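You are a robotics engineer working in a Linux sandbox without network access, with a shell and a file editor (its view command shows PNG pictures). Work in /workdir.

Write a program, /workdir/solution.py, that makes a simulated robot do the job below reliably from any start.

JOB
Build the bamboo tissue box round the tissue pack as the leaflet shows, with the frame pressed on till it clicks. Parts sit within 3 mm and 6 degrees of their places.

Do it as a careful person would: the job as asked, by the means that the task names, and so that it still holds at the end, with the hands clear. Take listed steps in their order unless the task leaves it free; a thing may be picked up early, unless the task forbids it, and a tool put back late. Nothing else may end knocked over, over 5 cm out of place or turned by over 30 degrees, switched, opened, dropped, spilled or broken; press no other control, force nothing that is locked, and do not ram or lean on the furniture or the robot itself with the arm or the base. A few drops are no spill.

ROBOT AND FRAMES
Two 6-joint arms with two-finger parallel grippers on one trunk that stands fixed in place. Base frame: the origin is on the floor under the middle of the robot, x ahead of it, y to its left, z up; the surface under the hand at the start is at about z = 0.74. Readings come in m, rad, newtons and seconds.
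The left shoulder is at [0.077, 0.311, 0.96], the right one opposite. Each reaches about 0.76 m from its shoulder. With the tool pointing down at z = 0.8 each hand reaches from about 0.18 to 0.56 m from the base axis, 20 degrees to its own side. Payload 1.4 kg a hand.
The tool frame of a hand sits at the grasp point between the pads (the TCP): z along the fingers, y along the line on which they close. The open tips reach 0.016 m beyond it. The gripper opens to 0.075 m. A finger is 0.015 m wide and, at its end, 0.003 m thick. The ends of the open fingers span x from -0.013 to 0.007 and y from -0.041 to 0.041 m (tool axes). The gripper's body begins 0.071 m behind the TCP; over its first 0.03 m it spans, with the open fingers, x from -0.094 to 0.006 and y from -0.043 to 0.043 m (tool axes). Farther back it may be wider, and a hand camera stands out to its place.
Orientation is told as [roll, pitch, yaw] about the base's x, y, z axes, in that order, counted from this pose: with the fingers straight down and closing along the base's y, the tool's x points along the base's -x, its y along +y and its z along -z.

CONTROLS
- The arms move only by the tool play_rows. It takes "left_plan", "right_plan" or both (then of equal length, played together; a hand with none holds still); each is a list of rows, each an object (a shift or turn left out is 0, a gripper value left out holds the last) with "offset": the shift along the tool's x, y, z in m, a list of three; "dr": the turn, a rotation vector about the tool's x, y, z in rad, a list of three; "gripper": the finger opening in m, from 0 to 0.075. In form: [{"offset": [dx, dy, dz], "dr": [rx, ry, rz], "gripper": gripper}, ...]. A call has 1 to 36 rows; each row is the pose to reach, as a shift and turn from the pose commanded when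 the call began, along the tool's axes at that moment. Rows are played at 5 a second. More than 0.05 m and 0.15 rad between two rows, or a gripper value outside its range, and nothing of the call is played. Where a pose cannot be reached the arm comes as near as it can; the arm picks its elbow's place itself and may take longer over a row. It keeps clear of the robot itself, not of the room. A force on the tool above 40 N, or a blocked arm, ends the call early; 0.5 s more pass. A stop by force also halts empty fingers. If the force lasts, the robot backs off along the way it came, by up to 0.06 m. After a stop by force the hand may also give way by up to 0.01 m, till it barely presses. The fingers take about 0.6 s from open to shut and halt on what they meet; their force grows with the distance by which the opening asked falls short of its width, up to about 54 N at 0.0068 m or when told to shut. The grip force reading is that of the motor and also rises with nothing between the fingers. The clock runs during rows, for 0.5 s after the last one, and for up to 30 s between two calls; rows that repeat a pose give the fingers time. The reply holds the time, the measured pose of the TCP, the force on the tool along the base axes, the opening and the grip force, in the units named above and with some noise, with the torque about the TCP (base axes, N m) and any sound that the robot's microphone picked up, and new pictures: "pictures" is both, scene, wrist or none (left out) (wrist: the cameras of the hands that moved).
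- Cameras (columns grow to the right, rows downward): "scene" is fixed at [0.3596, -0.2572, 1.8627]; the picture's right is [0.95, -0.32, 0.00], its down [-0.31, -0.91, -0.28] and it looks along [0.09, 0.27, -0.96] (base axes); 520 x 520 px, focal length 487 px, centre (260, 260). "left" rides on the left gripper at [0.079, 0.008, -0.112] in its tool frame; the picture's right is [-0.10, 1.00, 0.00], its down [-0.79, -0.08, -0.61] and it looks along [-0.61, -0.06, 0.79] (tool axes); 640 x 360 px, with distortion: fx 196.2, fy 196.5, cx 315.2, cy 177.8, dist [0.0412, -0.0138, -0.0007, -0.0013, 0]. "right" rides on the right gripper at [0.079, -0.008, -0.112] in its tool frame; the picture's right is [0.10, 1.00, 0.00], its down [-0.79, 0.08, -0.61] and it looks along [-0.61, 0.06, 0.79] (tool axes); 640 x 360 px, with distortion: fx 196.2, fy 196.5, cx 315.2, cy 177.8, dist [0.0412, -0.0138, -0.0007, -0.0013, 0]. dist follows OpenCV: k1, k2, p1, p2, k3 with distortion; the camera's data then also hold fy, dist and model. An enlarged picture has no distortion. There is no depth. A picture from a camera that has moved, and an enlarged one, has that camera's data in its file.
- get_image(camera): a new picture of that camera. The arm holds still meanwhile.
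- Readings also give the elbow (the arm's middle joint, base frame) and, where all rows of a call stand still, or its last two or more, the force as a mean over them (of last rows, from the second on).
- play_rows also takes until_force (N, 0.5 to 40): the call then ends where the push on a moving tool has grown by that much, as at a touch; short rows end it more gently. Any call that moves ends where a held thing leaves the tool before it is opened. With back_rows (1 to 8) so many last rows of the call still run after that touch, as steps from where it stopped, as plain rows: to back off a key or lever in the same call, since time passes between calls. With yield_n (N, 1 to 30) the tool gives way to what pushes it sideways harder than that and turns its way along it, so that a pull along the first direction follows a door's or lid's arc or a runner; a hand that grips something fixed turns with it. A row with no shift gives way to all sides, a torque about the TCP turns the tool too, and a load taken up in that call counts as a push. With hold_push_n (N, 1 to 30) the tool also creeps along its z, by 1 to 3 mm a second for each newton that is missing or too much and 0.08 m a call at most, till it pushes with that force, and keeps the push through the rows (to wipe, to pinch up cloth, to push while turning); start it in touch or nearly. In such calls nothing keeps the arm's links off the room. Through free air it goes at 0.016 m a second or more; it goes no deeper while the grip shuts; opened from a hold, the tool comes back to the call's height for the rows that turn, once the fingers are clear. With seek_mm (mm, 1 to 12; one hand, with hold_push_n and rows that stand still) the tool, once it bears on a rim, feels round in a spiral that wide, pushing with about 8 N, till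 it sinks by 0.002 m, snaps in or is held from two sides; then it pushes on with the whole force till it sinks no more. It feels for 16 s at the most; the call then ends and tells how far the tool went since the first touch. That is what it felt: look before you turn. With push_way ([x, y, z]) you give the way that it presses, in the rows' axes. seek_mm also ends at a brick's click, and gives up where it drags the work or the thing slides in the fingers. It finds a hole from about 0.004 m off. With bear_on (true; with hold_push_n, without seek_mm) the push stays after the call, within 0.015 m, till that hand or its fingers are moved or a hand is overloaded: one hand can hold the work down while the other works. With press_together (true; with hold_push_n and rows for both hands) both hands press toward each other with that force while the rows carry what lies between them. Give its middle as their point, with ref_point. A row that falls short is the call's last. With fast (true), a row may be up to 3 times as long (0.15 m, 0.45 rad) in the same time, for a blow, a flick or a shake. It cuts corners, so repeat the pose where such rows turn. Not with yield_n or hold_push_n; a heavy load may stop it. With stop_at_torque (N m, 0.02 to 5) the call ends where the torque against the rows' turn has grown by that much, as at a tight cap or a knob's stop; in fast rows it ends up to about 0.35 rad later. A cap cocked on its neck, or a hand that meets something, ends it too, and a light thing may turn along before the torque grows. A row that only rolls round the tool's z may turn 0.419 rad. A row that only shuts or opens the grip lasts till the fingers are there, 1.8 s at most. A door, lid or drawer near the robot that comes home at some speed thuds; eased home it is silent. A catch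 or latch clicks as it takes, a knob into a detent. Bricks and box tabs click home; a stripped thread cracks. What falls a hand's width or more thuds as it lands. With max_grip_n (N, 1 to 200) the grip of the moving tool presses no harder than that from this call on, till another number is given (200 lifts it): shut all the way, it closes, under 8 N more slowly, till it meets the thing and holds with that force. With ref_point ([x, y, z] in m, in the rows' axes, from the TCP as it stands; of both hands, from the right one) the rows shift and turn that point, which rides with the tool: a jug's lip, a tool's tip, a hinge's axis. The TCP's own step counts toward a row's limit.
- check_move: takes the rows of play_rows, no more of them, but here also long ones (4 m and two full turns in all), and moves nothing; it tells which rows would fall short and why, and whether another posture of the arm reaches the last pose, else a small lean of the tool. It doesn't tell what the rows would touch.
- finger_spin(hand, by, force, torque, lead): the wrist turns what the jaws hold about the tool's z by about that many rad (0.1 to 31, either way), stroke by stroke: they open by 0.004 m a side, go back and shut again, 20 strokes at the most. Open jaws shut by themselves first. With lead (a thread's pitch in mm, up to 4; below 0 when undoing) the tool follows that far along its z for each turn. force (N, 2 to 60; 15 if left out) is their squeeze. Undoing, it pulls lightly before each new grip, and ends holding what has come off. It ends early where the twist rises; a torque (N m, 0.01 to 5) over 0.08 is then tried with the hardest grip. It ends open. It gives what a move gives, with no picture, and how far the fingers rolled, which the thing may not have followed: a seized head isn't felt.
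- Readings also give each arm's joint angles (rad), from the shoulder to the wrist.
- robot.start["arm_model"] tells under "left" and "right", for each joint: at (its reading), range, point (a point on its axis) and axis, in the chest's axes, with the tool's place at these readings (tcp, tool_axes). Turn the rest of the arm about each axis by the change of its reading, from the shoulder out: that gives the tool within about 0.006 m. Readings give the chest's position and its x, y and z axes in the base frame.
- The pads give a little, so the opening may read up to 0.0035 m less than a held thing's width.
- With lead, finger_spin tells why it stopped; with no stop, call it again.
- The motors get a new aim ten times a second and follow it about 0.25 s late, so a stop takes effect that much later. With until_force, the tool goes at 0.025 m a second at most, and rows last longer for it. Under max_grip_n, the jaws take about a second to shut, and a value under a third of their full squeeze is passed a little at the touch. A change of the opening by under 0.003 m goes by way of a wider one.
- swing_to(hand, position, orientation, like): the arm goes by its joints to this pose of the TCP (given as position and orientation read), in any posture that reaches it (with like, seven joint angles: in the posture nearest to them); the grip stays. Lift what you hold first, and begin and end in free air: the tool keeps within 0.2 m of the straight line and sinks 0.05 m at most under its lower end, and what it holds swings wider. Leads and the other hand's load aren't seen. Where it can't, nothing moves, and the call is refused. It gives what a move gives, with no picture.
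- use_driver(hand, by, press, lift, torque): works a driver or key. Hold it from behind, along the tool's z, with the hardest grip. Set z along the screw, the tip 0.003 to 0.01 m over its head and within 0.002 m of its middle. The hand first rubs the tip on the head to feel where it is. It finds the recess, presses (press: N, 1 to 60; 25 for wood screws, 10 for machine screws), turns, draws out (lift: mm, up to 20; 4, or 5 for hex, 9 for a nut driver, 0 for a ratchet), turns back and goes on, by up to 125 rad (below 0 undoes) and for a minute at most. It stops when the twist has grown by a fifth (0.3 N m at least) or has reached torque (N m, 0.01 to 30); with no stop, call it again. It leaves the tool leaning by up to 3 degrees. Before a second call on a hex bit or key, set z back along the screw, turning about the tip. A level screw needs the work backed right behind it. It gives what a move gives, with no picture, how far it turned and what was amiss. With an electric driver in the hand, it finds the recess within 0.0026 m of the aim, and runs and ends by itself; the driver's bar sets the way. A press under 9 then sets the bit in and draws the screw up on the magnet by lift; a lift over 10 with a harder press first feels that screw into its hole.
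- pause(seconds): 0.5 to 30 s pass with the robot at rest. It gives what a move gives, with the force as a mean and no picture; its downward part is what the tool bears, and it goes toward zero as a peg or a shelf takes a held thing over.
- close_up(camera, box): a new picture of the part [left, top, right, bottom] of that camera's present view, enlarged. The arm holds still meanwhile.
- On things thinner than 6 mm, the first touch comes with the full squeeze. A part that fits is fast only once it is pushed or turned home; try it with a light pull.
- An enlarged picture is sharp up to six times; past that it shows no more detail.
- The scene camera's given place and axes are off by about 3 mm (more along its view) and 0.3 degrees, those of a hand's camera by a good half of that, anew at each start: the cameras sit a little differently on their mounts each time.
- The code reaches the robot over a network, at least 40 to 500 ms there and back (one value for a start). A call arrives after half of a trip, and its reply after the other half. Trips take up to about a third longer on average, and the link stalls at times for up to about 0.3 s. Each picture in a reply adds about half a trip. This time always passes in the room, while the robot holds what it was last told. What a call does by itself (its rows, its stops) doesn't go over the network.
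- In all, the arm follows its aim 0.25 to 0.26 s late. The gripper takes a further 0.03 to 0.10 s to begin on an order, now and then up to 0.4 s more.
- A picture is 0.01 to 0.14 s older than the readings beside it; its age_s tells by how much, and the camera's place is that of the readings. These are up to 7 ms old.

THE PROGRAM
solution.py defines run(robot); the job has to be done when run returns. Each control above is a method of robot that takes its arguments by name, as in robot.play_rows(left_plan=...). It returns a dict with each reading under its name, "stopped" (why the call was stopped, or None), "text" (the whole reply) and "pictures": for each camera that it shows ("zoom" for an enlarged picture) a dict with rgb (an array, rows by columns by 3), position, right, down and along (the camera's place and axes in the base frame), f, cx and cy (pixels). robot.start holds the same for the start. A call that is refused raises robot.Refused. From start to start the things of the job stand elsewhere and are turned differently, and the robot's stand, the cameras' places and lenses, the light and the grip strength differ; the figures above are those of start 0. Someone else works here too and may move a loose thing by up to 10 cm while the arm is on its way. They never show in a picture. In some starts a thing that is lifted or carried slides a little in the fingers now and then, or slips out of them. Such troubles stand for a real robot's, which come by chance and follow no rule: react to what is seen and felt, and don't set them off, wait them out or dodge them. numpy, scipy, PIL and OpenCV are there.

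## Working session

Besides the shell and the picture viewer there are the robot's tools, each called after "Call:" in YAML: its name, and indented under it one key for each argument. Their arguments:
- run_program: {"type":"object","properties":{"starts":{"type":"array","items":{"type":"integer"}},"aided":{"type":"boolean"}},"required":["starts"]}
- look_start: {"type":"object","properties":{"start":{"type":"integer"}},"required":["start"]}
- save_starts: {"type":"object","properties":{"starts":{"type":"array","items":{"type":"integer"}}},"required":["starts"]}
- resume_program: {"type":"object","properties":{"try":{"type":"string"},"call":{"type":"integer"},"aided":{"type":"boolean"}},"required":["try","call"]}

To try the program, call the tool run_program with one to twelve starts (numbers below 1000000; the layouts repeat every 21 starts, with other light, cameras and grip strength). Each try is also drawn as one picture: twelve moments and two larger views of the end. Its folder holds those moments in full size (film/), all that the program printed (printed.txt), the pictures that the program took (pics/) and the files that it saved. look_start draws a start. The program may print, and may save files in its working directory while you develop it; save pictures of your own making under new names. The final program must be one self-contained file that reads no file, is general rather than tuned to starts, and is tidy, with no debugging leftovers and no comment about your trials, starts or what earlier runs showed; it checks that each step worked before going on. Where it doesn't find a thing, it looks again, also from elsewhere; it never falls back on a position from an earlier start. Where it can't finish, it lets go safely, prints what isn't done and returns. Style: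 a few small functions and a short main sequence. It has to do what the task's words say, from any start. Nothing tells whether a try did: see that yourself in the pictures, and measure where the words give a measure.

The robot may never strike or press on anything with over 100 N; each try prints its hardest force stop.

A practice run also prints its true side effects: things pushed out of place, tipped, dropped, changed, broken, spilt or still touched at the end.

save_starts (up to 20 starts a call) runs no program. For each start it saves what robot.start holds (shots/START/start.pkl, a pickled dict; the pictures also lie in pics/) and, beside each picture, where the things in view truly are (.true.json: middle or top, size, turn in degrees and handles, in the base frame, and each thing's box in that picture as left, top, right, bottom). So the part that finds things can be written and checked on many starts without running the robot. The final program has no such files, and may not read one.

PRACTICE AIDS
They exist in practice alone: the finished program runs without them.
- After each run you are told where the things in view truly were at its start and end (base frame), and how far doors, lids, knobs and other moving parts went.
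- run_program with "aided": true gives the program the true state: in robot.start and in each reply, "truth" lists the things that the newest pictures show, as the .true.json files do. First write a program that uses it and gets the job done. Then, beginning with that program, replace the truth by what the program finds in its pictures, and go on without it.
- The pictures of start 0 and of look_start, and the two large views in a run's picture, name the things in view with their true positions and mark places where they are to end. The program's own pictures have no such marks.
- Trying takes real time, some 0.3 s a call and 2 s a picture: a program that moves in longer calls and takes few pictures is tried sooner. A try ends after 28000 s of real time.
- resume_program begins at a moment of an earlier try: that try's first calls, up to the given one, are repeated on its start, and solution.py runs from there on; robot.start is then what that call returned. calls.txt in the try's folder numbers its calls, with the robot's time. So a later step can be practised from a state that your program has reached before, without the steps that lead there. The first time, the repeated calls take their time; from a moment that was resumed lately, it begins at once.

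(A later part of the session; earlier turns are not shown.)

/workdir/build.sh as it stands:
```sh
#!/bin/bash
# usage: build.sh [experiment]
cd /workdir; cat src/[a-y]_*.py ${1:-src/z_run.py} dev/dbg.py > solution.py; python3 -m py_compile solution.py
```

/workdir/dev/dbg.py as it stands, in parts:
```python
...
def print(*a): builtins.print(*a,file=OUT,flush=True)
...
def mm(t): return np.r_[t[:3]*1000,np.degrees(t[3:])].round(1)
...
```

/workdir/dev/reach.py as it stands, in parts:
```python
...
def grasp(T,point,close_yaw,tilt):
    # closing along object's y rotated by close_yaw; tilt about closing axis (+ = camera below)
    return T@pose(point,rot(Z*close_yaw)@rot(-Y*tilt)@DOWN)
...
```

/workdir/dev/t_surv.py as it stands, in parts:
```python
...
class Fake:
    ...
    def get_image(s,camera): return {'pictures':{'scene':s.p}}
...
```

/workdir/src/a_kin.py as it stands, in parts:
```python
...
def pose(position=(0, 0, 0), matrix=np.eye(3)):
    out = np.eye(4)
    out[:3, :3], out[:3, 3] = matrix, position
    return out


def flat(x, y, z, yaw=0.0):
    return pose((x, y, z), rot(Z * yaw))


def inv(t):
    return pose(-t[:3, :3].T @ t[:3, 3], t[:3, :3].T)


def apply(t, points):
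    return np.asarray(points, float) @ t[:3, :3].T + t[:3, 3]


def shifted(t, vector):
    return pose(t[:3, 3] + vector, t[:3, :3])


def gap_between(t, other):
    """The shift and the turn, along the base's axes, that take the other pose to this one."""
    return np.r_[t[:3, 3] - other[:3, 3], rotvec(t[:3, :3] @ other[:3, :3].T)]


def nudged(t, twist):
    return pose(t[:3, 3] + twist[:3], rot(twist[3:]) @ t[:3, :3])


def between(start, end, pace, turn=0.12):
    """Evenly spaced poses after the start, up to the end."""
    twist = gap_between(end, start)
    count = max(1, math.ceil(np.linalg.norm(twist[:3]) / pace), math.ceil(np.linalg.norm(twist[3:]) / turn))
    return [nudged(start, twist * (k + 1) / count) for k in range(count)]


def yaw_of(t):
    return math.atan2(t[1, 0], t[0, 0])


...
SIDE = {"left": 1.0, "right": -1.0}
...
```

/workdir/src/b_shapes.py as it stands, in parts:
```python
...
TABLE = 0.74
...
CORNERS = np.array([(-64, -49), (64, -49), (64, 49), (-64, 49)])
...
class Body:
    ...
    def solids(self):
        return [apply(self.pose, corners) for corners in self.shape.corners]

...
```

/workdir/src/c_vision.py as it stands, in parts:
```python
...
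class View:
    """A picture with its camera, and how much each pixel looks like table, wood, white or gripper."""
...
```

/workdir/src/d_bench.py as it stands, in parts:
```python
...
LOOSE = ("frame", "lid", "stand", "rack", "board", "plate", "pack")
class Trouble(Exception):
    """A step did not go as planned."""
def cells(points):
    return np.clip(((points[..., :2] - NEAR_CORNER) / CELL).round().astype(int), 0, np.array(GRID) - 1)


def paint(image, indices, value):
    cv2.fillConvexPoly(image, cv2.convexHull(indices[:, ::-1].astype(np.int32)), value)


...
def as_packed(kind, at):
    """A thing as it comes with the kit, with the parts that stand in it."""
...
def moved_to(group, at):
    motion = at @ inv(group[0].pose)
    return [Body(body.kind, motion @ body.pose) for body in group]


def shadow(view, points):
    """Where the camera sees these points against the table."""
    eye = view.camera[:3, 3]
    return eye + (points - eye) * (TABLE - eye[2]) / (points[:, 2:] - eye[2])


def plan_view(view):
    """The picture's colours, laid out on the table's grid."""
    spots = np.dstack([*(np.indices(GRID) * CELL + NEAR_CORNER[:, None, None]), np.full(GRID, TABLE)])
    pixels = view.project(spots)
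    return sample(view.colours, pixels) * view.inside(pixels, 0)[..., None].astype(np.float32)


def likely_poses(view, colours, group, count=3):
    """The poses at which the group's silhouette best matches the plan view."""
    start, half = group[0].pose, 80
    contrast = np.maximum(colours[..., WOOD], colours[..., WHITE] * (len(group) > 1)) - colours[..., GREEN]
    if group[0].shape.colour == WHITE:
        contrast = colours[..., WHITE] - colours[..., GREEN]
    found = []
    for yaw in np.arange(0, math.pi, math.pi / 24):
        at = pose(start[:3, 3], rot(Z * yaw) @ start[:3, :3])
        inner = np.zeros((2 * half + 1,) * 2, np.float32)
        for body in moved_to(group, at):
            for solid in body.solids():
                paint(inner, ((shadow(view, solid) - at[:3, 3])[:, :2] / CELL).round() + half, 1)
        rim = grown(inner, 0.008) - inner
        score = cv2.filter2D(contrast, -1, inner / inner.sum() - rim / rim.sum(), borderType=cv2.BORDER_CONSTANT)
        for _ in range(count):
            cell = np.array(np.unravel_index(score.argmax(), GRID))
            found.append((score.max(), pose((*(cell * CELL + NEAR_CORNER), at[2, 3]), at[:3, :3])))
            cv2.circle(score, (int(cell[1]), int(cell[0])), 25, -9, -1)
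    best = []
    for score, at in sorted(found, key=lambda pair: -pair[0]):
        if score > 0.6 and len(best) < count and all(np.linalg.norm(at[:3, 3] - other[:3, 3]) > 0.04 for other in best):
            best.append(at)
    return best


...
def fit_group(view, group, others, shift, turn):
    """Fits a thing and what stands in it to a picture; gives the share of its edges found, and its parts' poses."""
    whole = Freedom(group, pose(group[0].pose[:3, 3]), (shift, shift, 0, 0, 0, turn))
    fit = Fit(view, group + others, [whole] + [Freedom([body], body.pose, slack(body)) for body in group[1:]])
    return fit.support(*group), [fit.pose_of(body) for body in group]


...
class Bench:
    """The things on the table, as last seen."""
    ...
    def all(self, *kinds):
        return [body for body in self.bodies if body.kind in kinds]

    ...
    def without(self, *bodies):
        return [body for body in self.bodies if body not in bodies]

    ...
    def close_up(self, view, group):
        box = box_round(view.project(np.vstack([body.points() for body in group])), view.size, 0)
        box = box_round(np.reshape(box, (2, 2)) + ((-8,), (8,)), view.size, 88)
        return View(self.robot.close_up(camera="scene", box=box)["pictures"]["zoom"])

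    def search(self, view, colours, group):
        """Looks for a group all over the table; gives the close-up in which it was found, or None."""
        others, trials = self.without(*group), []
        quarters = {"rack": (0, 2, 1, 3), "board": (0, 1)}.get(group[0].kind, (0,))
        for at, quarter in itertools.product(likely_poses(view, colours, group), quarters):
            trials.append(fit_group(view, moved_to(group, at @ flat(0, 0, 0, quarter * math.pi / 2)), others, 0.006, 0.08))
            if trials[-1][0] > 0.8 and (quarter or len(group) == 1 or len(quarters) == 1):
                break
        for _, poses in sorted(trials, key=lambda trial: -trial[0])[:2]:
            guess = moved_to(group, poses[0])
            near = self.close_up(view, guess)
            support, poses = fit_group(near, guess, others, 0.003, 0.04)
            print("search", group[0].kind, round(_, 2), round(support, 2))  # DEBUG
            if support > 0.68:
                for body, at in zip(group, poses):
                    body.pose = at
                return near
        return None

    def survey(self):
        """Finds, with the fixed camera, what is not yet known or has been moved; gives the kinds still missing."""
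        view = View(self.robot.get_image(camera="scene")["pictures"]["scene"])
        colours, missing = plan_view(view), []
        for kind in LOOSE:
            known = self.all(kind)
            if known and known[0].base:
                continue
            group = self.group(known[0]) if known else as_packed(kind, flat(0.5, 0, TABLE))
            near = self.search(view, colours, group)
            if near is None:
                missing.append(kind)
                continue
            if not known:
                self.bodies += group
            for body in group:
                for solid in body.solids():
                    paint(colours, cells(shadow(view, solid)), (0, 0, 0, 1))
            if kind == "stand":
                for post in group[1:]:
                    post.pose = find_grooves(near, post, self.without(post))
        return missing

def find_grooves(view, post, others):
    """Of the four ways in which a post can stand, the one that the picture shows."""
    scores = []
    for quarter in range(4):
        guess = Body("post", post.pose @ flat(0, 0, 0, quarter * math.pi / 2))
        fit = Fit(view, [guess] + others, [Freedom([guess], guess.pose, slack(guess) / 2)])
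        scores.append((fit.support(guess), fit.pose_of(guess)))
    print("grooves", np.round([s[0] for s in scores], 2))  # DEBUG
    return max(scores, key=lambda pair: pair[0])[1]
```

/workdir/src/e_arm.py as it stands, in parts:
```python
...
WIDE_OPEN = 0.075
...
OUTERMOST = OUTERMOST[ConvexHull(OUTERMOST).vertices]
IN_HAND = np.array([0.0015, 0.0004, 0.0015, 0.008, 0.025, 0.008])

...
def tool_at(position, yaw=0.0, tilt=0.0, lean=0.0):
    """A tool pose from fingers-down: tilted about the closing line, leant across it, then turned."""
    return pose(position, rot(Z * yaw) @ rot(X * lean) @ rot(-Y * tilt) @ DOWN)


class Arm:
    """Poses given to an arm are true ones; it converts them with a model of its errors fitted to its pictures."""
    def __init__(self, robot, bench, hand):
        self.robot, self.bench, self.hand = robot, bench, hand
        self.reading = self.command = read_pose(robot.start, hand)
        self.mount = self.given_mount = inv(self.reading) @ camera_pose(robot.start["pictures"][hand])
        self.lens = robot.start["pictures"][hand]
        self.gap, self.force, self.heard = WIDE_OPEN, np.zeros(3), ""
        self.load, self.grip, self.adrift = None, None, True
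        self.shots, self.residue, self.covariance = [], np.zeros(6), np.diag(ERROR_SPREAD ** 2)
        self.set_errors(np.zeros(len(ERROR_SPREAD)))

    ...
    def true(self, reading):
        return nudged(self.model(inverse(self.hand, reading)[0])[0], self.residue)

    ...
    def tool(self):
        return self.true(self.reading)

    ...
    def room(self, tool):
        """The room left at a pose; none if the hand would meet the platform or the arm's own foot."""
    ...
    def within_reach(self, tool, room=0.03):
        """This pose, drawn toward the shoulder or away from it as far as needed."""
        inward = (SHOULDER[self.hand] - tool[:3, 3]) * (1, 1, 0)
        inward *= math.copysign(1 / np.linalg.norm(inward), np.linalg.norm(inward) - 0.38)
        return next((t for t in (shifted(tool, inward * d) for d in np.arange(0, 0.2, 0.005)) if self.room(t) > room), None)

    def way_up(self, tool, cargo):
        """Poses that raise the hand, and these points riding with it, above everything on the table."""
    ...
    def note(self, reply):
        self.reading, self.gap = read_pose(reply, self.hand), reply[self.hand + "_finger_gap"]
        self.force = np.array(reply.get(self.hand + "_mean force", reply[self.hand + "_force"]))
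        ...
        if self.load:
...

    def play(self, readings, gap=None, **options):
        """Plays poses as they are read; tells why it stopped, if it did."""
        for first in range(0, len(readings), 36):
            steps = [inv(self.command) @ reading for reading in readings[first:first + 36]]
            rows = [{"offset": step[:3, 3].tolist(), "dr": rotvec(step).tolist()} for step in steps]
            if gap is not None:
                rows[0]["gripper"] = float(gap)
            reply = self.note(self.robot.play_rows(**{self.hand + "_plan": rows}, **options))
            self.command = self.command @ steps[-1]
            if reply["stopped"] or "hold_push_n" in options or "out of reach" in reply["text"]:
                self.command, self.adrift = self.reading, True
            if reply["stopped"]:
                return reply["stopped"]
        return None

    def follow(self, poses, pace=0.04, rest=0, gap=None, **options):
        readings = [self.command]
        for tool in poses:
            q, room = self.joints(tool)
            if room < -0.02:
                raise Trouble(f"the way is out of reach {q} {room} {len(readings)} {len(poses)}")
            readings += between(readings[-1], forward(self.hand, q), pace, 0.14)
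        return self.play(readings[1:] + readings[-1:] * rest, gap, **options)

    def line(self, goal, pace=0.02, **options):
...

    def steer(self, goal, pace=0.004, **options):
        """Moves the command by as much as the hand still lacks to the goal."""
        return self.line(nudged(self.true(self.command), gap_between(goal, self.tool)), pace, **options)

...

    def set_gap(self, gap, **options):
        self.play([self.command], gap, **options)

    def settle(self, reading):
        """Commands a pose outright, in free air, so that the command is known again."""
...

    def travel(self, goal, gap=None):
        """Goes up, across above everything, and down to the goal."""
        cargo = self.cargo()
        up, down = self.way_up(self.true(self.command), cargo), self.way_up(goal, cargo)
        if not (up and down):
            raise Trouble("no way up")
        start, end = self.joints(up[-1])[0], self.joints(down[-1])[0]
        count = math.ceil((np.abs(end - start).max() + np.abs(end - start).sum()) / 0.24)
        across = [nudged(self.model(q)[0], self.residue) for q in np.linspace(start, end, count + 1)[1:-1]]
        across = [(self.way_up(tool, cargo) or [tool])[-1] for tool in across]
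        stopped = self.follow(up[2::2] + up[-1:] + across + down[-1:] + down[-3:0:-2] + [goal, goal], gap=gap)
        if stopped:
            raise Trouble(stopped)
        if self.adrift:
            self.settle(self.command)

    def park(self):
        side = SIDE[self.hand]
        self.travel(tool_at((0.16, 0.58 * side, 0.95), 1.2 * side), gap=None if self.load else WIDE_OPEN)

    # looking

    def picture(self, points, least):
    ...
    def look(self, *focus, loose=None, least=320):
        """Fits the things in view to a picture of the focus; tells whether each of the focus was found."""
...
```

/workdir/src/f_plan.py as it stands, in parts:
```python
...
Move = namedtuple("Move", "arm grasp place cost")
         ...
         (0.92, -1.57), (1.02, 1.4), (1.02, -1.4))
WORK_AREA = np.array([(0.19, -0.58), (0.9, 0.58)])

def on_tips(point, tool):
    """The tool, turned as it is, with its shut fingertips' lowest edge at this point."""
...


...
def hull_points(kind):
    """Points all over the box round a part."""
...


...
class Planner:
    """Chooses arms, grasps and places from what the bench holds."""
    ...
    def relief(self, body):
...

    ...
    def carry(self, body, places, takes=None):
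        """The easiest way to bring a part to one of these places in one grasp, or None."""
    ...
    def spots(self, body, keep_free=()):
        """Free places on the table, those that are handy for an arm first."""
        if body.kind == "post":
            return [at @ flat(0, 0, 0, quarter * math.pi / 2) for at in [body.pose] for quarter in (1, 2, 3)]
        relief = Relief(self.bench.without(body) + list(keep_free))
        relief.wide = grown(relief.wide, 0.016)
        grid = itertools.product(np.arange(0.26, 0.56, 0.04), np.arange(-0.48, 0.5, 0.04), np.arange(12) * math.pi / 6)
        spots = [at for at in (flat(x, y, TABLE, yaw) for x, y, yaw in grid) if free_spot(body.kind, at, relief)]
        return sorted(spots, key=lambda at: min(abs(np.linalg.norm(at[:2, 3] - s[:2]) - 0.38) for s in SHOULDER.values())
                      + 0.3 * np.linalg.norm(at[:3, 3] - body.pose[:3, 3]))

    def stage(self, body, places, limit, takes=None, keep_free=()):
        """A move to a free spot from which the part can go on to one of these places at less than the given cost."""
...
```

```bash
cd /workdir && python3 - <<'EOF'
p='src/e_arm.py'; s=open(p).read()
s=s.replace("self.command = self.command @ steps[-1]","self.command = readings[first:first + 36][-1]")
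s=s.replace('''raise Trouble(f"the way is out of reach {q} {room} {len(readings)} {len(poses)}")''','''raise Trouble("the way is out of reach")''')
open(p,'w').write(s)
EOF
cat > dev/e8.py <<'EOF'
def run(robot):
    bench=Bench(robot); arm=Arm(robot,bench,'left'); log=[]
    T=tool_at((.29,.05,.88),-.7); arm.travel(T,gap=.02)
    def show(tag): print('>>',tag,mm(gap_between(arm.reading,arm.command)).tolist(),(gap_between(arm.reading,T)[:3]*1000).round(2).tolist())
    for k in range(6): arm.note(robot.pause(seconds=.5)); show('pause')
    for k in range(6): arm.play([arm.command]); show('noop')
    for k in range(4): arm.play([arm.command]*5); show('noop5')
    for ax in (X,Y,Z):
        for sg in (1,-1):
            for k in range(8): arm.play([shifted(arm.command,ax*sg*.0003)]); show(f'step {ax*sg}')
    for k in range(4):
        arm.play([shifted(T,Z*.01)]*2); show('up')
        arm.play(between(arm.command,T,.002)); show('down')
        arm.note(robot.pause(seconds=1)); show('pause')
        arm.note(robot.pause(seconds=1)); show('pause')
    for k in range(4): arm.settle(T); show('swing')
EOF
./build.sh dev/e8.py
```

```text
(no output)
```

Call:
run_program:
  starts: [14]

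```text
start 14: the program ran to its end; ended at 93 s after 86 calls; force stops 0; side effects: none; picture: runs/011_start14/film.png
truly, at the start (base frame, m): floor board middle [0.385, -0.03, 0.751], turned 101.0 degrees; grooved post middle [0.465, 0.427, 0.794], turned -90.0 degrees; grooved post middle [0.465, 0.372, 0.794], turned 0.0 degrees; grooved post middle [0.465, 0.317, 0.794], turned 0.0 degrees; grooved post middle [0.465, 0.262, 0.794], turned 90.0 degrees; short panel middle [0.537, -0.106, 0.783], turned -60.0 degrees; short panel middle [0.574, -0.085, 0.783], turned -60.0 degrees; long panel middle [0.61, -0.064, 0.783], turned -60.0 degrees; long panel middle [0.647, -0.043, 0.783], turned -60.0 degrees; tissue pack middle [0.422, 0.159, 0.765], turned 140.0 degrees; press plate middle [0.546, 0.309, 0.745], turned 88.0 degrees; slotted lid middle [0.649, 0.379, 0.747], turned -88.0 degrees; box frame middle [0.549, -0.305, 0.746], turned 20.0 degrees; panel rack middle [0.592, -0.074, 0.75], turned -60.0 degrees; post stand middle [0.465, 0.345, 0.749], turned -90.0 degrees
truly, at the end (base frame, m): floor board middle [0.385, -0.03, 0.751], turned 101.0 degrees; grooved post middle [0.465, 0.427, 0.794], turned -90.0 degrees; grooved post middle [0.465, 0.372, 0.794], turned 0.0 degrees; grooved post middle [0.465, 0.317, 0.794], turned 0.0 degrees; grooved post middle [0.465, 0.262, 0.794], turned 90.0 degrees; short panel middle [0.537, -0.106, 0.783], turned -60.0 degrees; short panel middle [0.574, -0.085, 0.783], turned -60.0 degrees; long panel middle [0.61, -0.064, 0.783], turned -60.0 degrees; long panel middle [0.647, -0.043, 0.783], turned -60.0 degrees; tissue pack middle [0.422, 0.159, 0.765], turned 140.0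 degrees; press plate middle [0.546, 0.309, 0.745], turned 88.0 degrees; slotted lid middle [0.649, 0.379, 0.747], turned -88.0 degrees; box frame middle [0.549, -0.305, 0.746], turned 20.0 degrees; panel rack middle [0.592, -0.074, 0.75], turned -60.0 degrees; post stand middle [0.465, 0.345, 0.749], turned -90.0 degrees
```

```bash
cd /workdir && grep -A0 '^>>' runs/011_start14/out.txt; tail -5 runs/011_start14/out.txt | cut -c1-200
```

```text
>> pause [-0.4, -0.2, -0.3, 0.0, 0.2, 0.0] [-0.4, -0.2, -0.3]
--
>> pause [-0.4, -0.2, -0.3, 0.0, 0.2, 0.0] [-0.4, -0.2, -0.3]
--
>> pause [-0.5, -0.2, -0.3, 0.0, 0.2, 0.0] [-0.5, -0.2, -0.3]
--
>> pause [-0.5, -0.2, -0.3, 0.0, 0.2, 0.0] [-0.5, -0.2, -0.3]
--
>> pause [-0.5, -0.2, -0.3, 0.0, 0.2, 0.0] [-0.5, -0.2, -0.3]
--
>> pause [-0.5, -0.1, -0.3, 0.0, 0.2, 0.0] [-0.5, -0.1, -0.3]
--
>> noop [-0.5, -0.1, -0.4, 0.0, 0.2, 0.0] [-0.5, -0.1, -0.4]
--
>> noop [-0.5, -0.1, -0.4, 0.0, 0.2, 0.0] [-0.5, -0.1, -0.4]
--
>> noop [-0.5, -0.1, -0.4, 0.0, 0.2, 0.0] [-0.5, -0.1, -0.4]
--
>> noop [-0.5, -0.1, -0.4, 0.0, 0.2, 0.0] [-0.5, -0.1, -0.4]
--
>> noop [-0.5, -0.1, -0.4, 0.0, 0.2, 0.0] [-0.5, -0.1, -0.4]
--
>> noop [-0.5, -0.1, -0.4, 0.0, 0.2, 0.0] [-0.5, -0.1, -0.4]
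--
>> noop5 [-0.5, -0.1, -0.4, 0.0, 0.2, 0.0] [-0.5, -0.1, -0.4]
--
>> noop5 [-0.5, -0.1, -0.4, 0.0, 0.2, 0.0] [-0.5, -0.1, -0.4]
--
>> noop5 [-0.5, -0.1, -0.4, 0.0, 0.2, 0.0] [-0.5, -0.1, -0.4]
--
>> noop5 [-0.5, -0.1, -0.4, 0.0, 0.2, 0.0] [-0.5, -0.1, -0.4]
--
>> step [1. 0. 0.] [-0.1, 0.6, -0.5, 0.1, 0.2, 0.1] [0.2, 0.6, -0.5]
--
>> step [1. 0. 0.] [-0.4, 0.6, -0.5, 0.1, 0.2, 0.1] [0.2, 0.6, -0.5]
--
>> step [1. 0. 0.] [-0.7, 0.6, -0.5, 0.1, 0.2, 0.1] [0.2, 0.6, -0.5]
--
>> step [1. 0. 0.] [-0.9, 0.6, -0.5, 0.1, 0.2, 0.1] [0.3, 0.6, -0.5]
--
>> step [1. 0. 0.] [-0.6, 1.1, -0.4, 0.0, 0.2, 0.2] [0.9, 1.1, -0.4]
--
>> step [1. 0. 0.] [-0.9, 1.0, -0.4, 0.0, 0.2, 0.2] [0.9, 1.0, -0.4]
--
>> step [1. 0. 0.] [0.2, 0.1, -0.1, -0.2, 0.1, 0.2] [2.3, 0.1, -0.1]
--
>> step [1. 0. 0.] [-0.0, 0.1, -0.1, -0.1, 0.1, 0.2] [2.4, 0.1, -0.1]
--
>> step [-1. -0. -0.] [-0.3, -0.4, 0.0, -0.1, 0.1, 0.1] [1.8, -0.4, 0.0]
--
>> step [-1. -0. -0.] [0.2, -0.3, -0.1, -0.1, 0.1, 0.1] [2.0, -0.3, -0.1]
--
>> step [-1. -0. -0.] [0.5, -0.3, 0.0, -0.1, 0.1, 0.1] [2.0, -0.3, 0.0]
--
>> step [-1. -0. -0.] [0.8, -0.4, 0.0, -0.1, 0.1, 0.1] [2.0, -0.4, 0.0]
--
>> step [-1. -0. -0.] [0.7, 0.0, -0.3, -0.0, 0.2, 0.1] [1.6, 0.0, -0.3]
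--
>> step [-1. -0. -0.] [1.0, 0.0, -0.3, -0.0, 0.2, 0.1] [1.6, 0.0, -0.3]
--
>> step [-1. -0. -0.] [-0.2, 0.5, -0.4, 0.1, 0.2, 0.1] [0.1, 0.5, -0.4]
--
>> step [-1. -0. -0.] [-0.0, 0.7, -0.6, 0.1, 0.2, 0.1] [0.0, 0.7, -0.6]
--
>> step [0. 1. 0.] [0.1, 0.4, -0.2, 0.0, 0.1, 0.1] [0.1, 0.7, -0.2]
--
>> step [0. 1. 0.] [0.1, 0.1, -0.2, 0.0, 0.1, 0.1] [0.1, 0.7, -0.2]
--
>> step [0. 1. 0.] [0.1, -0.2, -0.2, 0.0, 0.1, 0.1] [0.1, 0.7, -0.2]
--
>> step [0. 1. 0.] [0.1, -0.5, -0.2, 0.0, 0.1, 0.1] [0.1, 0.7, -0.2]
--
>> step [0. 1. 0.] [-0.8, 0.9, -0.2, 0.0, 0.2, 0.2] [-0.8, 2.4, -0.2]
--
>> step [0. 1. 0.] [-0.8, 0.5, -0.1, 0.0, 0.2, 0.2] [-0.8, 2.3, -0.1]
--
>> step [0. 1. 0.] [-0.8, 0.2, -0.1, 0.0, 0.2, 0.2] [-0.8, 2.3, -0.1]
--
>> step [0. 1. 0.] [-0.7, -0.1, -0.1, 0.0, 0.2, 0.2] [-0.7, 2.3, -0.1]
--
>> step [-0. -1. -0.] [-0.7, 0.2, -0.1, 0.0, 0.2, 0.2] [-0.7, 2.3, -0.1]
--
>> step [-0. -1. -0.] [-0.7, 0.5, 0.0, 0.0, 0.2, 0.2] [-0.7, 2.3, 0.0]
--
>> step [-0. -1. -0.] [-0.4, -0.3, 0.8, -0.0, 0.2, 0.1] [-0.4, 1.2, 0.8]
--
>> step [-0. -1. -0.] [-0.5, 0.1, 0.7, -0.0, 0.2, 0.1] [-0.5, 1.3, 0.7]
--
>> step [-0. -1. -0.] [0.1, 0.0, 0.7, -0.1, 0.1, 0.1] [0.1, 0.9, 0.7]
--
>> step [-0. -1. -0.] [0.2, 0.3, 0.7, -0.1, 0.1, 0.1] [0.2, 0.9, 0.7]
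--
>> step [-0. -1. -0.] [0.2, 0.6, 0.7, -0.1, 0.1, 0.1] [0.2, 0.9, 0.7]
--
>> step [-0. -1. -0.] [-0.4, 0.3, 0.5, -0.1, 0.1, 0.1] [-0.4, 0.3, 0.5]
--
>> step [0. 0. 1.] [0.7, -0.2, 0.2, -0.1, 0.1, 0.1] [0.7, -0.2, 0.5]
--
>> step [0. 0. 1.] [0.7, -0.3, -0.1, -0.1, 0.1, 0.1] [0.7, -0.3, 0.5]
--
>> step [0. 0. 1.] [0.2, 0.2, -0.6, -0.0, 0.2, 0.1] [0.2, 0.2, 0.3]
--
>> step [0. 0. 1.] [-0.1, 0.1, -0.1, -0.0, 0.2, 0.1] [-0.1, 0.1, 1.1]
--
>> step [0. 0. 1.] [-0.2, 0.0, -0.5, -0.0, 0.2, 0.1] [-0.2, 0.0, 1.0]
--
>> step [0. 0. 1.] [-0.2, 0.0, -0.8, -0.0, 0.2, 0.1] [-0.2, 0.0, 1.0]
--
>> step [0. 0. 1.] [-0.1, 0.1, -0.9, -0.0, 0.2, 0.1] [-0.1, 0.1, 1.2]
--
>> step [0. 0. 1.] [-0.1, 0.1, -1.1, -0.0, 0.2, 0.1] [-0.1, 0.1, 1.3]
--
>> step [-0. -0. -1.] [-0.0, 0.1, -0.6, -0.0, 0.2, 0.1] [0.0, 0.1, 1.5]
--
>> step [-0. -0. -1.] [-0.0, 0.0, -0.3, -0.0, 0.2, 0.1] [0.0, 0.0, 1.5]
--
>> step [-0. -0. -1.] [-0.0, 0.0, 0.1, -0.0, 0.2, 0.1] [0.0, 0.0, 1.6]
--
>> step [-0. -0. -1.] [0.1, 0.0, 0.2, -0.0, 0.2, 0.1] [0.1, 0.0, 1.4]
--
>> step [-0. -0. -1.] [0.1, 0.0, 0.5, -0.0, 0.2, 0.1] [0.1, 0.0, 1.4]
--
>> step [-0. -0. -1.] [0.1, 0.0, 0.8, -0.0, 0.2, 0.1] [0.1, 0.0, 1.4]
--
>> step [-0. -0. -1.] [0.1, 0.1, 0.6, -0.0, 0.2, 0.1] [0.1, 0.1, 0.9]
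--
>> step [-0. -0. -1.] [0.1, 0.1, 0.9, -0.0, 0.2, 0.1] [0.1, 0.1, 0.9]
--
>> up [-0.1, 0.3, -0.4, -0.0, 0.2, 0.1] [-0.1, 0.3, 9.6]
--
>> down [-0.5, 0.3, 0.2, -0.1, 0.1, 0.2] [-0.5, 0.3, 0.2]
--
>> pause [-0.6, 0.3, 0.2, -0.1, 0.1, 0.2] [-0.6, 0.3, 0.2]
--
>> pause [-0.6, 0.4, 0.1, -0.1, 0.1, 0.2] [-0.6, 0.4, 0.1]
--
>> up [-0.6, 0.5, -1.9, 0.0, 0.1, 0.1] [-0.6, 0.5, 8.1]
--
>> down [-0.1, 0.2, 0.3, -0.1, 0.1, 0.2] [-0.1, 0.2, 0.3]
--
>> pause [-0.2, 0.2, 0.3, -0.1, 0.1, 0.2] [-0.2, 0.2, 0.3]
--
>> pause [-0.2, 0.3, 0.3, -0.0, 0.2, 0.2] [-0.2, 0.3, 0.3]
--
>> up [-0.6, 0.5, -0.9, 0.1, 0.2, 0.2] [-0.6, 0.5, 9.1]
--
>> down [0.0, 0.0, 0.7, -0.1, 0.1, 0.2] [0.0, 0.0, 0.7]
--
>> pause [0.0, 0.1, 0.6, -0.1, 0.1, 0.2] [0.0, 0.1, 0.6]
--
>> pause [-0.1, 0.1, 0.6, -0.1, 0.1, 0.2] [-0.1, 0.1, 0.6]
--
>> up [-0.5, -0.2, -1.0, 0.1, 0.2, 0.1] [-0.5, -0.2, 9.0]
--
>> down [-0.2, -0.6, 1.2, -0.1, 0.1, 0.2] [-0.2, -0.6, 1.2]
--
>> pause [-0.2, -0.5, 1.1, -0.1, 0.1, 0.2] [-0.2, -0.5, 1.1]
--
>> pause [-0.3, -0.5, 1.1, -0.1, 0.1, 0.2] [-0.3, -0.5, 1.1]
--
>> swing [-0.3, -0.5, 1.1, -0.1, 0.1, 0.2] [-0.3, -0.5, 1.1]
--
>> swing [-0.3, -0.5, 1.0, -0.0, 0.2, 0.2] [-0.3, -0.5, 1.0]
--
>> swing [-0.3, -0.5, 1.0, -0.0, 0.2, 0.2] [-0.3, -0.5, 1.0]
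--
>> swing [-0.3, -0.5, 1.0, -0.0, 0.2, 0.2] [-0.3, -0.5, 1.0]
    #85 t91.6 swing l n0  [0.2897, 0.0495, 0.881] F [-0.1, -0.6, 1.1] gap 0.0204 0.0 
>> swing [-0.3, -0.5, 1.0, -0.0, 0.2, 0.2] [-0.3, -0.5, 1.0]
    #86 t92.5 swing l n0  [0.2897, 0.0495, 0.881] F [0.0, 0.2, 0.6] gap 0.0204 0.1 
>> swing [-0.3, -0.5, 1.0, -0.0, 0.2, 0.2] [-0.3, -0.5, 1.0]
real 66 cpu 1
```

```bash
cd /workdir && python3 - <<'EOF'
p='src/e_arm.py'; s=open(p).read()
a=s.index("    def steer("); b=s.index("    def set_gap(")
s=s[:a]+'''    def note_lag(self):
        """Notes, in free air, how far the hand hangs off its command, leaving out what is mere sticking."""
        lag = gap_between(self.true(self.command), self.tool)
        self.lag = lag - np.clip(lag, -STICKING, STICKING)

    def steer(self, goal, pace=0.004, **options):
        return self.line(nudged(goal, self.lag), pace, **options)

'''+s[b:]
s=s.replace("IN_HAND =","STICKING = np.array([0.0007] * 3 + [0.002] * 3)\nIN_HAND =")
s=s.replace('''        self.load, self.grip, self.adrift = None, None, True
''','''        self.load, self.grasp, self.grip = None, None, None
        self.lag, self.adrift, self.parked = np.zeros(6), True, False
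''')
s=s.replace('''        """Plays poses as they are read; tells why it stopped, if it did."""
''','''        """Plays poses as they are read; tells why it stopped, if it did."""
        self.parked = False
''')
s=s.replace('''        side = SIDE[self.hand]
        self.travel(tool_at((0.16, 0.58 * side, 0.95), 1.2 * side), gap=None if self.load else WIDE_OPEN)
''','''        side = SIDE[self.hand]
        if not self.parked:
            self.travel(tool_at((0.16, 0.58 * side, 0.95), 1.2 * side))
            self.parked = True
''')
s=s.replace('''        if self.adrift:
            self.settle(self.command)
''','''        if self.adrift:
            self.settle(self.command)
        self.note_lag()
''')
open(p,'w').write(s)

p='src/d_bench.py'; s=open(p).read()
a=s.index("    def search("); b=s.index("def find_grooves")
s=s[:a]+'''    def search(self, view, colours, group):
        """Looks for a group all over the table; gives the close-up in which it was found, or None."""
        others, trials, known = self.without(*group), [], group[0] in self.bodies
        quarters = (0,) if known else {"rack": (0, 2, 1, 3), "board": (0, 1)}.get(group[0].kind, (0,))
        for at, quarter in itertools.product(likely_poses(view, colours, group), quarters):
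            trials.append(fit_group(view, moved_to(group, at @ flat(0, 0, 0, quarter * math.pi / 2)), others, 0.006, 0.08))
            if trials[-1][0] > 0.8 and (quarter or len(group) == 1 or len(quarters) == 1):
                break
        for _, poses in sorted(trials, key=lambda trial: -trial[0])[:2]:
            guess = moved_to(group, poses[0])
            near = self.close_up(view, guess)
            support, poses = fit_group(near, guess, others, 0.003, 0.04)
            print("search", group[0].kind, round(_, 2), round(support, 2))  # DEBUG
            if support > 0.68:
                for body, at in zip(group, [guessed.pose for guessed in moved_to(group, poses[0])] if known else poses):
                    body.pose = at
                return near
        return None

    def survey(self, held=()):
        """Finds, with the fixed camera, what is not yet known or has been moved; gives the kinds still missing."""
        view = View(self.robot.get_image(camera="scene")["pictures"]["scene"])
        colours, sought, missing = plan_view(view), [], []
        for kind in LOOSE:
            known = self.all(kind)
            if not known:
                sought.append(as_packed(kind, flat(0.5, 0, TABLE)))
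            elif not known[0].base and known[0] not in held:
                group = self.group(known[0])
                support, poses = fit_group(view, group, self.without(*group), 0.003, 0.03)
                print("still", kind, round(support, 2), mm(gap_between(poses[0], group[0].pose)))  # DEBUG
                if support > 0.75 and np.linalg.norm(gap_between(poses[0], group[0].pose)[:3]) < 0.005:
                    blank_out(view, colours, group)
                else:
                    sought.append(group)
        for group in sought:
            near = self.search(view, colours, group)
            if near is None:
                missing.append(group[0].kind)
                continue
            blank_out(view, colours, group)
            if group[0] not in self.bodies:
                self.bodies += group
                for post in [body for body in group if body.kind == "post"]:
                    post.pose = find_grooves(near, post, self.without(post))
        return missing


def blank_out(view, colours, bodies):
    for body in bodies:
        for solid in body.solids():
            paint(colours, cells(shadow(view, solid)), (0, 0, 0, 1))


'''+s[b:]
s=s.replace("for yaw in np.arange(0, math.pi, math.pi / 24):","for yaw in np.arange(-12, 12) * math.pi / 24:")
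open(p,'w').write(s)

p='src/f_plan.py'; s=open(p).read()
s=s.replace('''        if body.kind == "post":
            return [at @ flat(0, 0, 0, quarter * math.pi / 2) for at in [body.pose] for quarter in (1, 2, 3)]
''','''        if body.kind in HOLDERS:
            holder, others = self.bench.all(HOLDERS[body.kind])[0], self.bench.without(body)
            homes = [part.pose for part in as_packed(holder.kind, holder.pose)[1:]]
            homes = [at for at in homes if all(np.linalg.norm(at[:3, 3] - other.pose[:3, 3]) > 0.015 for other in others)]
            return [at @ flat(0, 0, 0, quarter * math.pi / 2) for at in homes for quarter in range(0, 4, 1 if body.kind == "post" else 2)]
''')
s=s.replace("WORK_AREA =",'HOLDERS = {"post": "stand", "short": "rack", "long": "rack"}\nWORK_AREA =')
open(p,'w').write(s)
EOF
cat > src/g_steps.py <<'EOF'


# ---------------------------------------------------------------- handling one part

SQUEEZE = {"pack": 20}
NOTHING = np.zeros((0, 3))


def entry_height(kind, at, relief):
    """How far above this pose the part is clear of all that guides it."""
    points = apply(at, hull_points(kind))
    rows, columns = cells(points).T
    return max(0.0, (relief.narrow[rows, columns] - points[:, 2]).max())


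def above(arm, tool, height):
    return arm.within_reach(shifted(tool, Z * height), 0.01)


def must_see(arm, *bodies, **options):
    if not arm.look(*bodies, **options):
        raise Trouble(f"the {bodies[0].kind} is not where it was")


def approach(arm, body, hold, gap):
    """Brings the hand down to a pose on a part, looking at it from high up and again from near."""
    arm.travel(arm.way_up(body.pose @ hold, NOTHING)[-1], gap=gap)
    must_see(arm, body.base or body, least=400)
    way = arm.way_up(body.pose @ hold, NOTHING)
    arm.follow(way[:1:-1] or way[-1:], pace=0.02, rest=1)
    arm.note_lag()
    must_see(arm, body)
    goal = body.pose @ hold
    arm.steer(above(arm, goal, 0.024))
    if arm.steer(goal, until_force=12):
        raise Trouble(f"the fingers met something above the {body.kind}")
    print("   at", mm(gap_between(arm.tool, goal)))  # DEBUG


def grip(arm, body, grasp):
    approach(arm, body, grasp.tool, grasp.gap)
    arm.set_gap(0.0, max_grip_n=SQUEEZE.get(body.kind, 200))
    if not max(0.0005, grasp.width - 0.006) < arm.gap < grasp.width + 0.004:
        raise Trouble(f"the fingers did not close on the {body.kind}")
    arm.load, arm.grasp, arm.grip = body, grasp, inv(grasp.tool)


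def pick(planner, body, move):
    arm, lift = move.arm, entry_height(body.kind, body.pose, planner.relief(body)) + 0.008
    grip(arm, body, move.grasp)
    body.base = None
    arm.line(shifted(arm.true(arm.command), Z * lift), pace=0.005)
    arm.look(body)


def release(arm):
    arm.load = None
    arm.set_gap(arm.grasp.gap)
    arm.line(above(arm, arm.tool, 0.03), pace=0.01)


def set_down(arm, place):
    body = arm.load
    arm.travel(above(arm, place @ inv(arm.grip), 0.015))
    arm.look(body)
    arm.steer(shifted(place, -Z * 0.002) @ inv(arm.grip), until_force=8)
    release(arm)
    body.pose = flat(*body.pose[:2, 3], TABLE, yaw_of(body.pose))
    must_see(arm, body, loose={body: (0.003, 0.003, 0, 0, 0, 0.04)})


def seat(planner, arm, at, base):
    body, place = arm.load, inv(base.pose) @ at
    entry = entry_height(body.kind, at, planner.relief(body))

    def goal(height=0.0):
        return shifted(base.pose @ place, Z * height) @ inv(arm.grip)

    arm.travel(above(arm, goal(entry), 0.015))
    for _ in range(3):
        must_see(arm, base, body)
        miss = gap_between(goal(entry + 0.004), arm.tool)
        print("   hover", mm(miss), "lag", mm(arm.lag), "grip", mm(gap_between(arm.grip, inv(arm.grasp.tool))))  # DEBUG
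        if np.linalg.norm(miss[:3]) < 0.0015:
            break
        arm.steer(goal(entry + 0.004))
        arm.note_lag()
    for height in sorted({max(entry - 0.006, -0.002), -0.002}, reverse=True):
        stopped = arm.steer(goal(height), until_force=7)
        print("   down", bool(stopped), mm(gap_between(arm.tool, goal())), arm.force)  # DEBUG
        if arm.tool[2, 3] - goal(max(height, 0))[2, 3] > {"frame": 0.005, "lid": 0.005}.get(body.kind, 0.002):
            way = (-Z @ arm.command[:3, :3]).tolist()
            arm.play([arm.command] * 4, hold_push_n=8, seek_mm=3, push_way=way)
            print("   sought", mm(gap_between(arm.tool, goal())), arm.force)  # DEBUG
    arm.look(base, body)
    print("   held at", mm(gap_between(body.pose, base.pose @ place)))  # DEBUG
    release(arm)
    body.pose, body.base = base.pose @ place, base
    ok = arm.look(base, body, loose={body: (0.002, 0.002, 0.002, 0.02, 0.02, 0.04)})
    print("SEATED", body.kind, ok, mm(gap_between(inv(base.pose) @ body.pose, place)))  # DEBUG
    body.pose = base.pose @ place


def drag(body, pull):
    arm = pull.arm
    hold = inv(body.pose) @ pull.tool
    approach(arm, body, hold, 0.0)
    end = shifted(body.pose @ hold, pull.stroke)
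    arm.steer(end, until_force=20)
    arm.line(above(arm, arm.tool, 0.03), pace=0.01)
    body.pose = shifted(body.pose, pull.stroke * (1 - 0.014 / np.linalg.norm(pull.stroke)))
    must_see(arm, body, loose={body: (0.012, 0.012, 0, 0, 0, 0.2)}, least=480)
EOF
cat > src/h_build.py <<'EOF'


# ---------------------------------------------------------------- the leaflet's steps

# For each kind of part, in the leaflet's order: its places on the board, each with the poses that fill it.
PLACES = {
    "pack": [[flat(0, 0, 0.014, k * math.pi) for k in (0, 1)]],
    "post": [[flat(x / 1000, y / 1000, 0.014, k * math.pi / 2)] for k, (x, y) in enumerate(CORNERS)],
    "plate": [[flat(0, 0, 0.064, k * math.pi) for k in (0, 1)]],
    "short": [[flat(x, 0, 0.014, k * math.pi / 2) for k in (1, 3)] for x in (-0.064, 0.064)],
    "long": [[flat(0, y, 0.014, k * math.pi) for k in (0, 1)] for y in (-0.049, 0.049)],
    "frame": [[flat(0, 0, 0.089, k * math.pi) for k in (0, 1)]],
    "lid": [[flat(0, 0, 0.093, k * math.pi) for k in (0, 1)]],
}
EASY = 0.7


class Builder:
    def __init__(self, robot):
        self.bench = Bench(robot)
        self.arms = [Arm(robot, self.bench, hand) for hand in SIDE]
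        self.planner = Planner(self.bench, self.arms)

    @property
    def board(self):
        return self.bench.all("board")[0]

    def use(self, arm):
        for other in self.arms:
            if other is not arm:
                other.park()
        return arm

    def take_stock(self):
        self.use(None)
        missing = self.bench.survey([arm.load for arm in self.arms])
        if missing:
            raise Trouble("not found: " + ", ".join(missing))

    def calibrate(self):
        for arm in self.arms:
            self.use(arm).calibrate()

    def put_aside(self, move):
        body = move.arm.load
        if body.kind in HOLDERS:
            seat(self.planner, move.arm, move.place, self.bench.all(HOLDERS[body.kind])[0])
        else:
            set_down(move.arm, move.place)

    def fetch(self, body, places):
        """Gets a part into a hand, held so that it can go to one of the places."""
        for _ in range(12):
            held = [Move(arm, arm.grasp, None, 0.0) for arm in self.arms if arm.load is body] or None
            move = self.planner.carry(body, places(), held)
            if move and held:
                return move
            staged = None if move and move.cost < EASY else self.planner.stage(body, places(), 0.5 * move.cost if move else 2 * EASY, held)
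            print("PLAN", body.kind, *[m and (m.arm.hand, round(m.cost, 2), m.grasp.tool[:3, 3] * 1000, round(math.acos(min(1, -m.grasp.tool[2, 2])), 2)) for m in (move, staged)])  # DEBUG
            if staged or move:
                self.use((staged or move).arm)
                if not held:
                    pick(self.planner, body, staged or move)
                if staged:
                    self.put_aside(staged)
                continue
            pull = None if held or body.base else self.planner.pull(body)
            if pull is None:
                break
            print("PULL", pull.arm.hand, pull.stroke * 1000, round(math.acos(min(1, -pull.tool[2, 2])), 2))  # DEBUG
            self.use(pull.arm)
            drag(body, pull)
        raise Trouble(f"the {body.kind} is out of reach")

    def lay_board(self):
        sites = [flat(0.3, 0, TABLE, math.pi / 4 + k * math.pi / 2) for k in range(4)]
        self.put_aside(self.fetch(self.board, lambda: sites))

    def open_places(self, kind):
        filled = [inv(self.board.pose) @ body.pose for body in self.bench.all(kind) if body.base is self.board]
        return [self.board.pose @ at for place in PLACES[kind] for at in place
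                if all(np.linalg.norm(at[:3, 3] - other[:3, 3]) > 0.02 for other in filled)]

    def fit(self, kind):
        """Fits all parts of a kind, the easiest first."""
        while self.open_places(kind):
            parts = [arm.load for arm in self.arms if arm.load] or [body for body in self.bench.all(kind) if body.base is not self.board]
            moves = [self.planner.carry(body, self.open_places(kind)) for body in parts]
            body = min(zip(parts, moves), key=lambda pair: pair[1].cost if pair[1] else math.inf)[0]
            print("=====", kind)  # DEBUG
            move = self.fetch(body, lambda: self.open_places(kind))
            seat(self.planner, self.use(move.arm), move.place, self.board)

    def attempt(self, step, *arguments):
        """Does a step; after trouble it takes stock and tries again."""
        for tries_left in range(5, -1, -1):
            try:
                return step(*arguments)
            except Trouble as trouble:
                print("TROUBLE", trouble)  # DEBUG
                if not tries_left:
                    raise
                for arm in self.arms:
                    if not arm.load and not arm.parked and arm.grasp:
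                        arm.set_gap(max(arm.gap, arm.grasp.gap))
                self.take_stock()
EOF
cat > dev/e7.py <<'EOF'

def run(robot):
    B=Builder(robot); B.take_stock(); B.calibrate(); B.attempt(B.lay_board); board=B.board
    for kind in PLACES:
        B.attempt(B.fit,kind)
        if kind=='frame':
            b=B.bench.all('frame')[0]; arm=B.use(B.arms[1]); arm.set_gap(0)
            for x,y in ((0,.0495),(0,-.0495)):
                C=[on_tips(apply(b.pose,(x,y,.012)),tool_at((0,0,0),yaw_of(b.pose)+k*math.pi/2)) for k in range(4)]
                T=max(C,key=lambda t:arm.room(shifted(t,Z*.02))); arm.travel(above(arm,T,.015)); arm.look(board); arm.steer(shifted(T,Z*.008))
                for d in (0,.003,.006,.009,.012,.015,.018,.021):
                    s=arm.line(shifted(T,-Z*d),pace=.002,rest=2); print('   press',d,s,mm(gap_between(arm.tool,T)),arm.force,arm.heard)
                    if s or arm.force[2]>28: break
                arm.line(shifted(T,Z*.02)); p=b.pose.copy()
                ok = arm.look(board, b, loose={b: (0.002, 0.002, 0.002, 0.02, 0.02, 0.04)}); print('FRAME',mm(gap_between(inv(board.pose)@b.pose,flat(0,0,.089,round((yaw_of(b.pose)-yaw_of(board.pose))/math.pi)*math.pi))))
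    B.use(None)
EOF
./build.sh dev/e7.py
```

```text
(no output)
```

Call:
run_program:
  starts: [18,14,6]

```text
start 18: the program ran to its end; ended at 358 s after 151 calls; force stops 0; side effects: kit post3 is still touched; picture: runs/012_start18/film.png
truly, at the start (base frame, m): floor board middle [0.46, 0.102, 0.751], turned 74.0 degrees; grooved post middle [0.496, 0.41, 0.794], turned -87.0 degrees; grooved post middle [0.499, 0.355, 0.794], turned 3.0 degrees; grooved post middle [0.502, 0.3, 0.794], turned 3.0 degrees; grooved post middle [0.506, 0.245, 0.794], turned 93.0 degrees; short panel middle [0.452, -0.095, 0.783], turned -90.0 degrees; short panel middle [0.494, -0.095, 0.783], turned -90.0 degrees; long panel middle [0.536, -0.095, 0.783], turned -90.0 degrees; long panel middle [0.578, -0.095, 0.783], turned -90.0 degrees; tissue pack middle [0.683, 0.308, 0.765], turned -18.0 degrees; press plate middle [0.609, 0.494, 0.745], turned 78.0 degrees; slotted lid middle [0.664, 0.148, 0.747], turned 69.0 degrees; box frame middle [0.582, -0.296, 0.746], turned 143.0 degrees; panel rack middle [0.515, -0.095, 0.75], turned -90.0 degrees; post stand middle [0.501, 0.328, 0.749], turned -87.0 degrees
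truly, at the end (base frame, m): floor board middle [0.299, 0.008, 0.751], turned 45.0 degrees; grooved post middle [0.288, -0.072, 0.792], turned -135.0 degrees; grooved post middle [0.379, 0.018, 0.792], turned -45.0 degrees; grooved post middle [0.343, 0.122, 0.756], turned -135.0 degrees; short panel middle [0.452, -0.095, 0.783], turned -90.0 degrees; short panel middle [0.494, -0.095, 0.783], turned -90.0 degrees; long panel middle [0.536, -0.095, 0.783], turned -90.0 degrees; long panel middle [0.578, -0.095, 0.783], turned -90.0 degrees; tissue pack middle [0.298, 0.006, 0.781], turned -135.0 degrees; press plate middle [0.609, 0.494, 0.745], turned 78.0 degrees; slotted lid middle [0.664, 0.148, 0.747], turned 69.0 degrees; box frame middle [0.582, -0.296, 0.746], turned 143.0 degrees
dies[0].kind} is not where it was")
<run_path>.Trouble: the board is not where it was

During handling of the above exception, another exception occurred:

Traceback (most recent call last):
  File "solution.py", line 1468, in run
    try: _run(Rec(robot))
         ~~~~^^^^^^^^^^^^
  File "solution.py", line 1422, in run
    B.attempt(B.fit,kind)
    ~~~~~~~~~^^^^^^^^^^^^
  File "solution.py", line 1417, in attempt
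    self.take_stock()
    ~~~~~~~~~~~~~~~^^
  File "solution.py", line 1349, in take_stock
    raise Trouble("not found: " + ", ".join(missing))
<run_path>.Trouble: not found: rack

start 14: the program ran to its end; ended at 437 s after 184 calls; force stops 0; side effects: kit post3 is still touched; picture: runs/012_start14/film.png
truly, at the start (base frame, m): floor board middle [0.385, -0.03, 0.751], turned 101.0 degrees; grooved post middle [0.465, 0.427, 0.794], turned -90.0 degrees; grooved post middle [0.465, 0.372, 0.794], turned 0.0 degrees; grooved post middle [0.465, 0.317, 0.794], turned 0.0 degrees; grooved post middle [0.465, 0.262, 0.794], turned 90.0 degrees; short panel middle [0.537, -0.106, 0.783], turned -60.0 degrees; short panel middle [0.574, -0.085, 0.783], turned -60.0 degrees; long panel middle [0.61, -0.064, 0.783], turned -60.0 degrees; long panel middle [0.647, -0.043, 0.783], turned -60.0 degrees; tissue pack middle [0.422, 0.159, 0.765], turned 140.0 degrees; press plate middle [0.546, 0.309, 0.745], turned 88.0 degrees; slotted lid middle [0.649, 0.379, 0.747], turned -88.0 degrees; box frame middle [0.549, -0.305, 0.746], turned 20.0 degrees; panel rack middle [0.592, -0.074, 0.75], turned -60.0 degrees; post stand middle [0.465, 0.345, 0.749], turned -90.0 degrees
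truly, at the end (base frame, m): floor board middle [0.297, 0.001, 0.751], turned 135.0 degrees; grooved post middle [0.287, 0.081, 0.792], turned 45.0 degrees; grooved post middle [0.377, -0.01, 0.792], turned -46.0 degrees; grooved post middle [0.307, -0.079, 0.792], turned -135.0 degrees; grooved post middle [0.156, 0.576, 0.924], turned -112.0 degrees; short panel middle [0.537, -0.106, 0.783], turned -60.0 degrees; short panel middle [0.574, -0.085, 0.783], turned -60.0 degrees; long panel middle [0.61, -0.064, 0.783], turned -60.0 degrees; long panel middle [0.647, -0.043, 0.783], turned -60.0 degrees; tissue pack middle [0.298, 0.001, 0.781], turned 134.0 degrees; press plate middle [0.546, 0.309, 0.745], turned 88.0 degrees; slotted lid middle [0.649, 0.379, 0.747], turned -88.0 degrees; box frame middle [0.549, -0.305, 0.746], turned 20.0 degrees; post stand middle [0.465, 0.345, 0.749], turned -90.0 degrees
ies[0].kind} is not where it was")
<run_path>.Trouble: the board is not where it was

During handling of the above exception, another exception occurred:

Traceback (most recent call last):
  File "solution.py", line 1468, in run
    try: _run(Rec(robot))
         ~~~~^^^^^^^^^^^^
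  File "solution.py", line 1422, in run
    B.attempt(B.fit,kind)
    ~~~~~~~~~^^^^^^^^^^^^
  File "solution.py", line 1417, in attempt
    self.take_stock()
    ~~~~~~~~~~~~~~~^^
  File "solution.py", line 1349, in take_stock
    raise Trouble("not found: " + ", ".join(missing))
<run_path>.Trouble: not found: board

start 6: the program ran to its end; ended at 312 s after 131 calls; force stops 0; side effects: kit post2 is still touched; picture: runs/012_start6/film.png
truly, at the start (base frame, m): floor board middle [0.368, -0.034, 0.751], turned -152.0 degrees; grooved post middle [0.444, 0.27, 0.794], turned -103.0 degrees; grooved post middle [0.431, 0.217, 0.794], turned -13.0 degrees; grooved post middle [0.419, 0.163, 0.794], turned -13.0 degrees; grooved post middle [0.406, 0.11, 0.794], turned 77.0 degrees; short panel middle [0.412, -0.275, 0.783], turned -76.0 degrees; short panel middle [0.453, -0.265, 0.783], turned -76.0 degrees; long panel middle [0.493, -0.255, 0.783], turned -76.0 degrees; long panel middle [0.534, -0.245, 0.783], turned -76.0 degrees; tissue pack middle [0.645, 0.097, 0.765], turned 43.0 degrees; press plate middle [0.604, 0.245, 0.745], turned -12.0 degrees; slotted lid middle [0.623, -0.041, 0.747], turned -22.0 degrees; box frame middle [0.423, -0.499, 0.746], turned -74.0 degrees; panel rack middle [0.473, -0.26, 0.75], turned -76.0 degrees; post stand middle [0.425, 0.19, 0.749], turned -103.0 degrees
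truly, at the end (base frame, m): floor board middle [0.303, 0.006, 0.751], turned -135.0 degrees; grooved post middle [0.444, 0.27, 0.794], turned -103.0 degrees; grooved post middle [0.431, 0.217, 0.794], turned -13.0 degrees; grooved post middle [0.161, 0.58, 0.924], turned 69.0 degrees; grooved post middle [0.292, -0.074, 0.792], turned -134.0 degrees; short panel middle [0.412, -0.275, 0.783], turned -76.0 degrees; short panel middle [0.453, -0.265, 0.783], turned -76.0 degrees; long panel middle [0.493, -0.255, 0.783], turned -76.0 degrees; long panel middle [0.534, -0.245, 0.783], turned -76.0 degrees; tissue pack middle [0.302, 0.006, 0.781], turned 46.0 degrees; press plate middle [0.604, 0.245, 0.745], turned -12.0 degrees; slotted lid middle [0.623, -0.041, 0.747], turned -22.0 degrees; box frame middle [0.423, -0.499, 0.746], turned -74.0 degrees
odies[0].kind} is not where it was")
<run_path>.Trouble: the board is not where it was

During handling of the above exception, another exception occurred:

Traceback (most recent call last):
  File "solution.py", line 1468, in run
    try: _run(Rec(robot))
         ~~~~^^^^^^^^^^^^
  File "solution.py", line 1422, in run
    B.attempt(B.fit,kind)
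    ~~~~~~~~~^^^^^^^^^^^^
  File "solution.py", line 1417, in attempt
    self.take_stock()
    ~~~~~~~~~~~~~~~^^
  File "solution.py", line 1349, in take_stock
    raise Trouble("not found: " + ", ".join(missing))
<run_path>.Trouble: not found: lid
```

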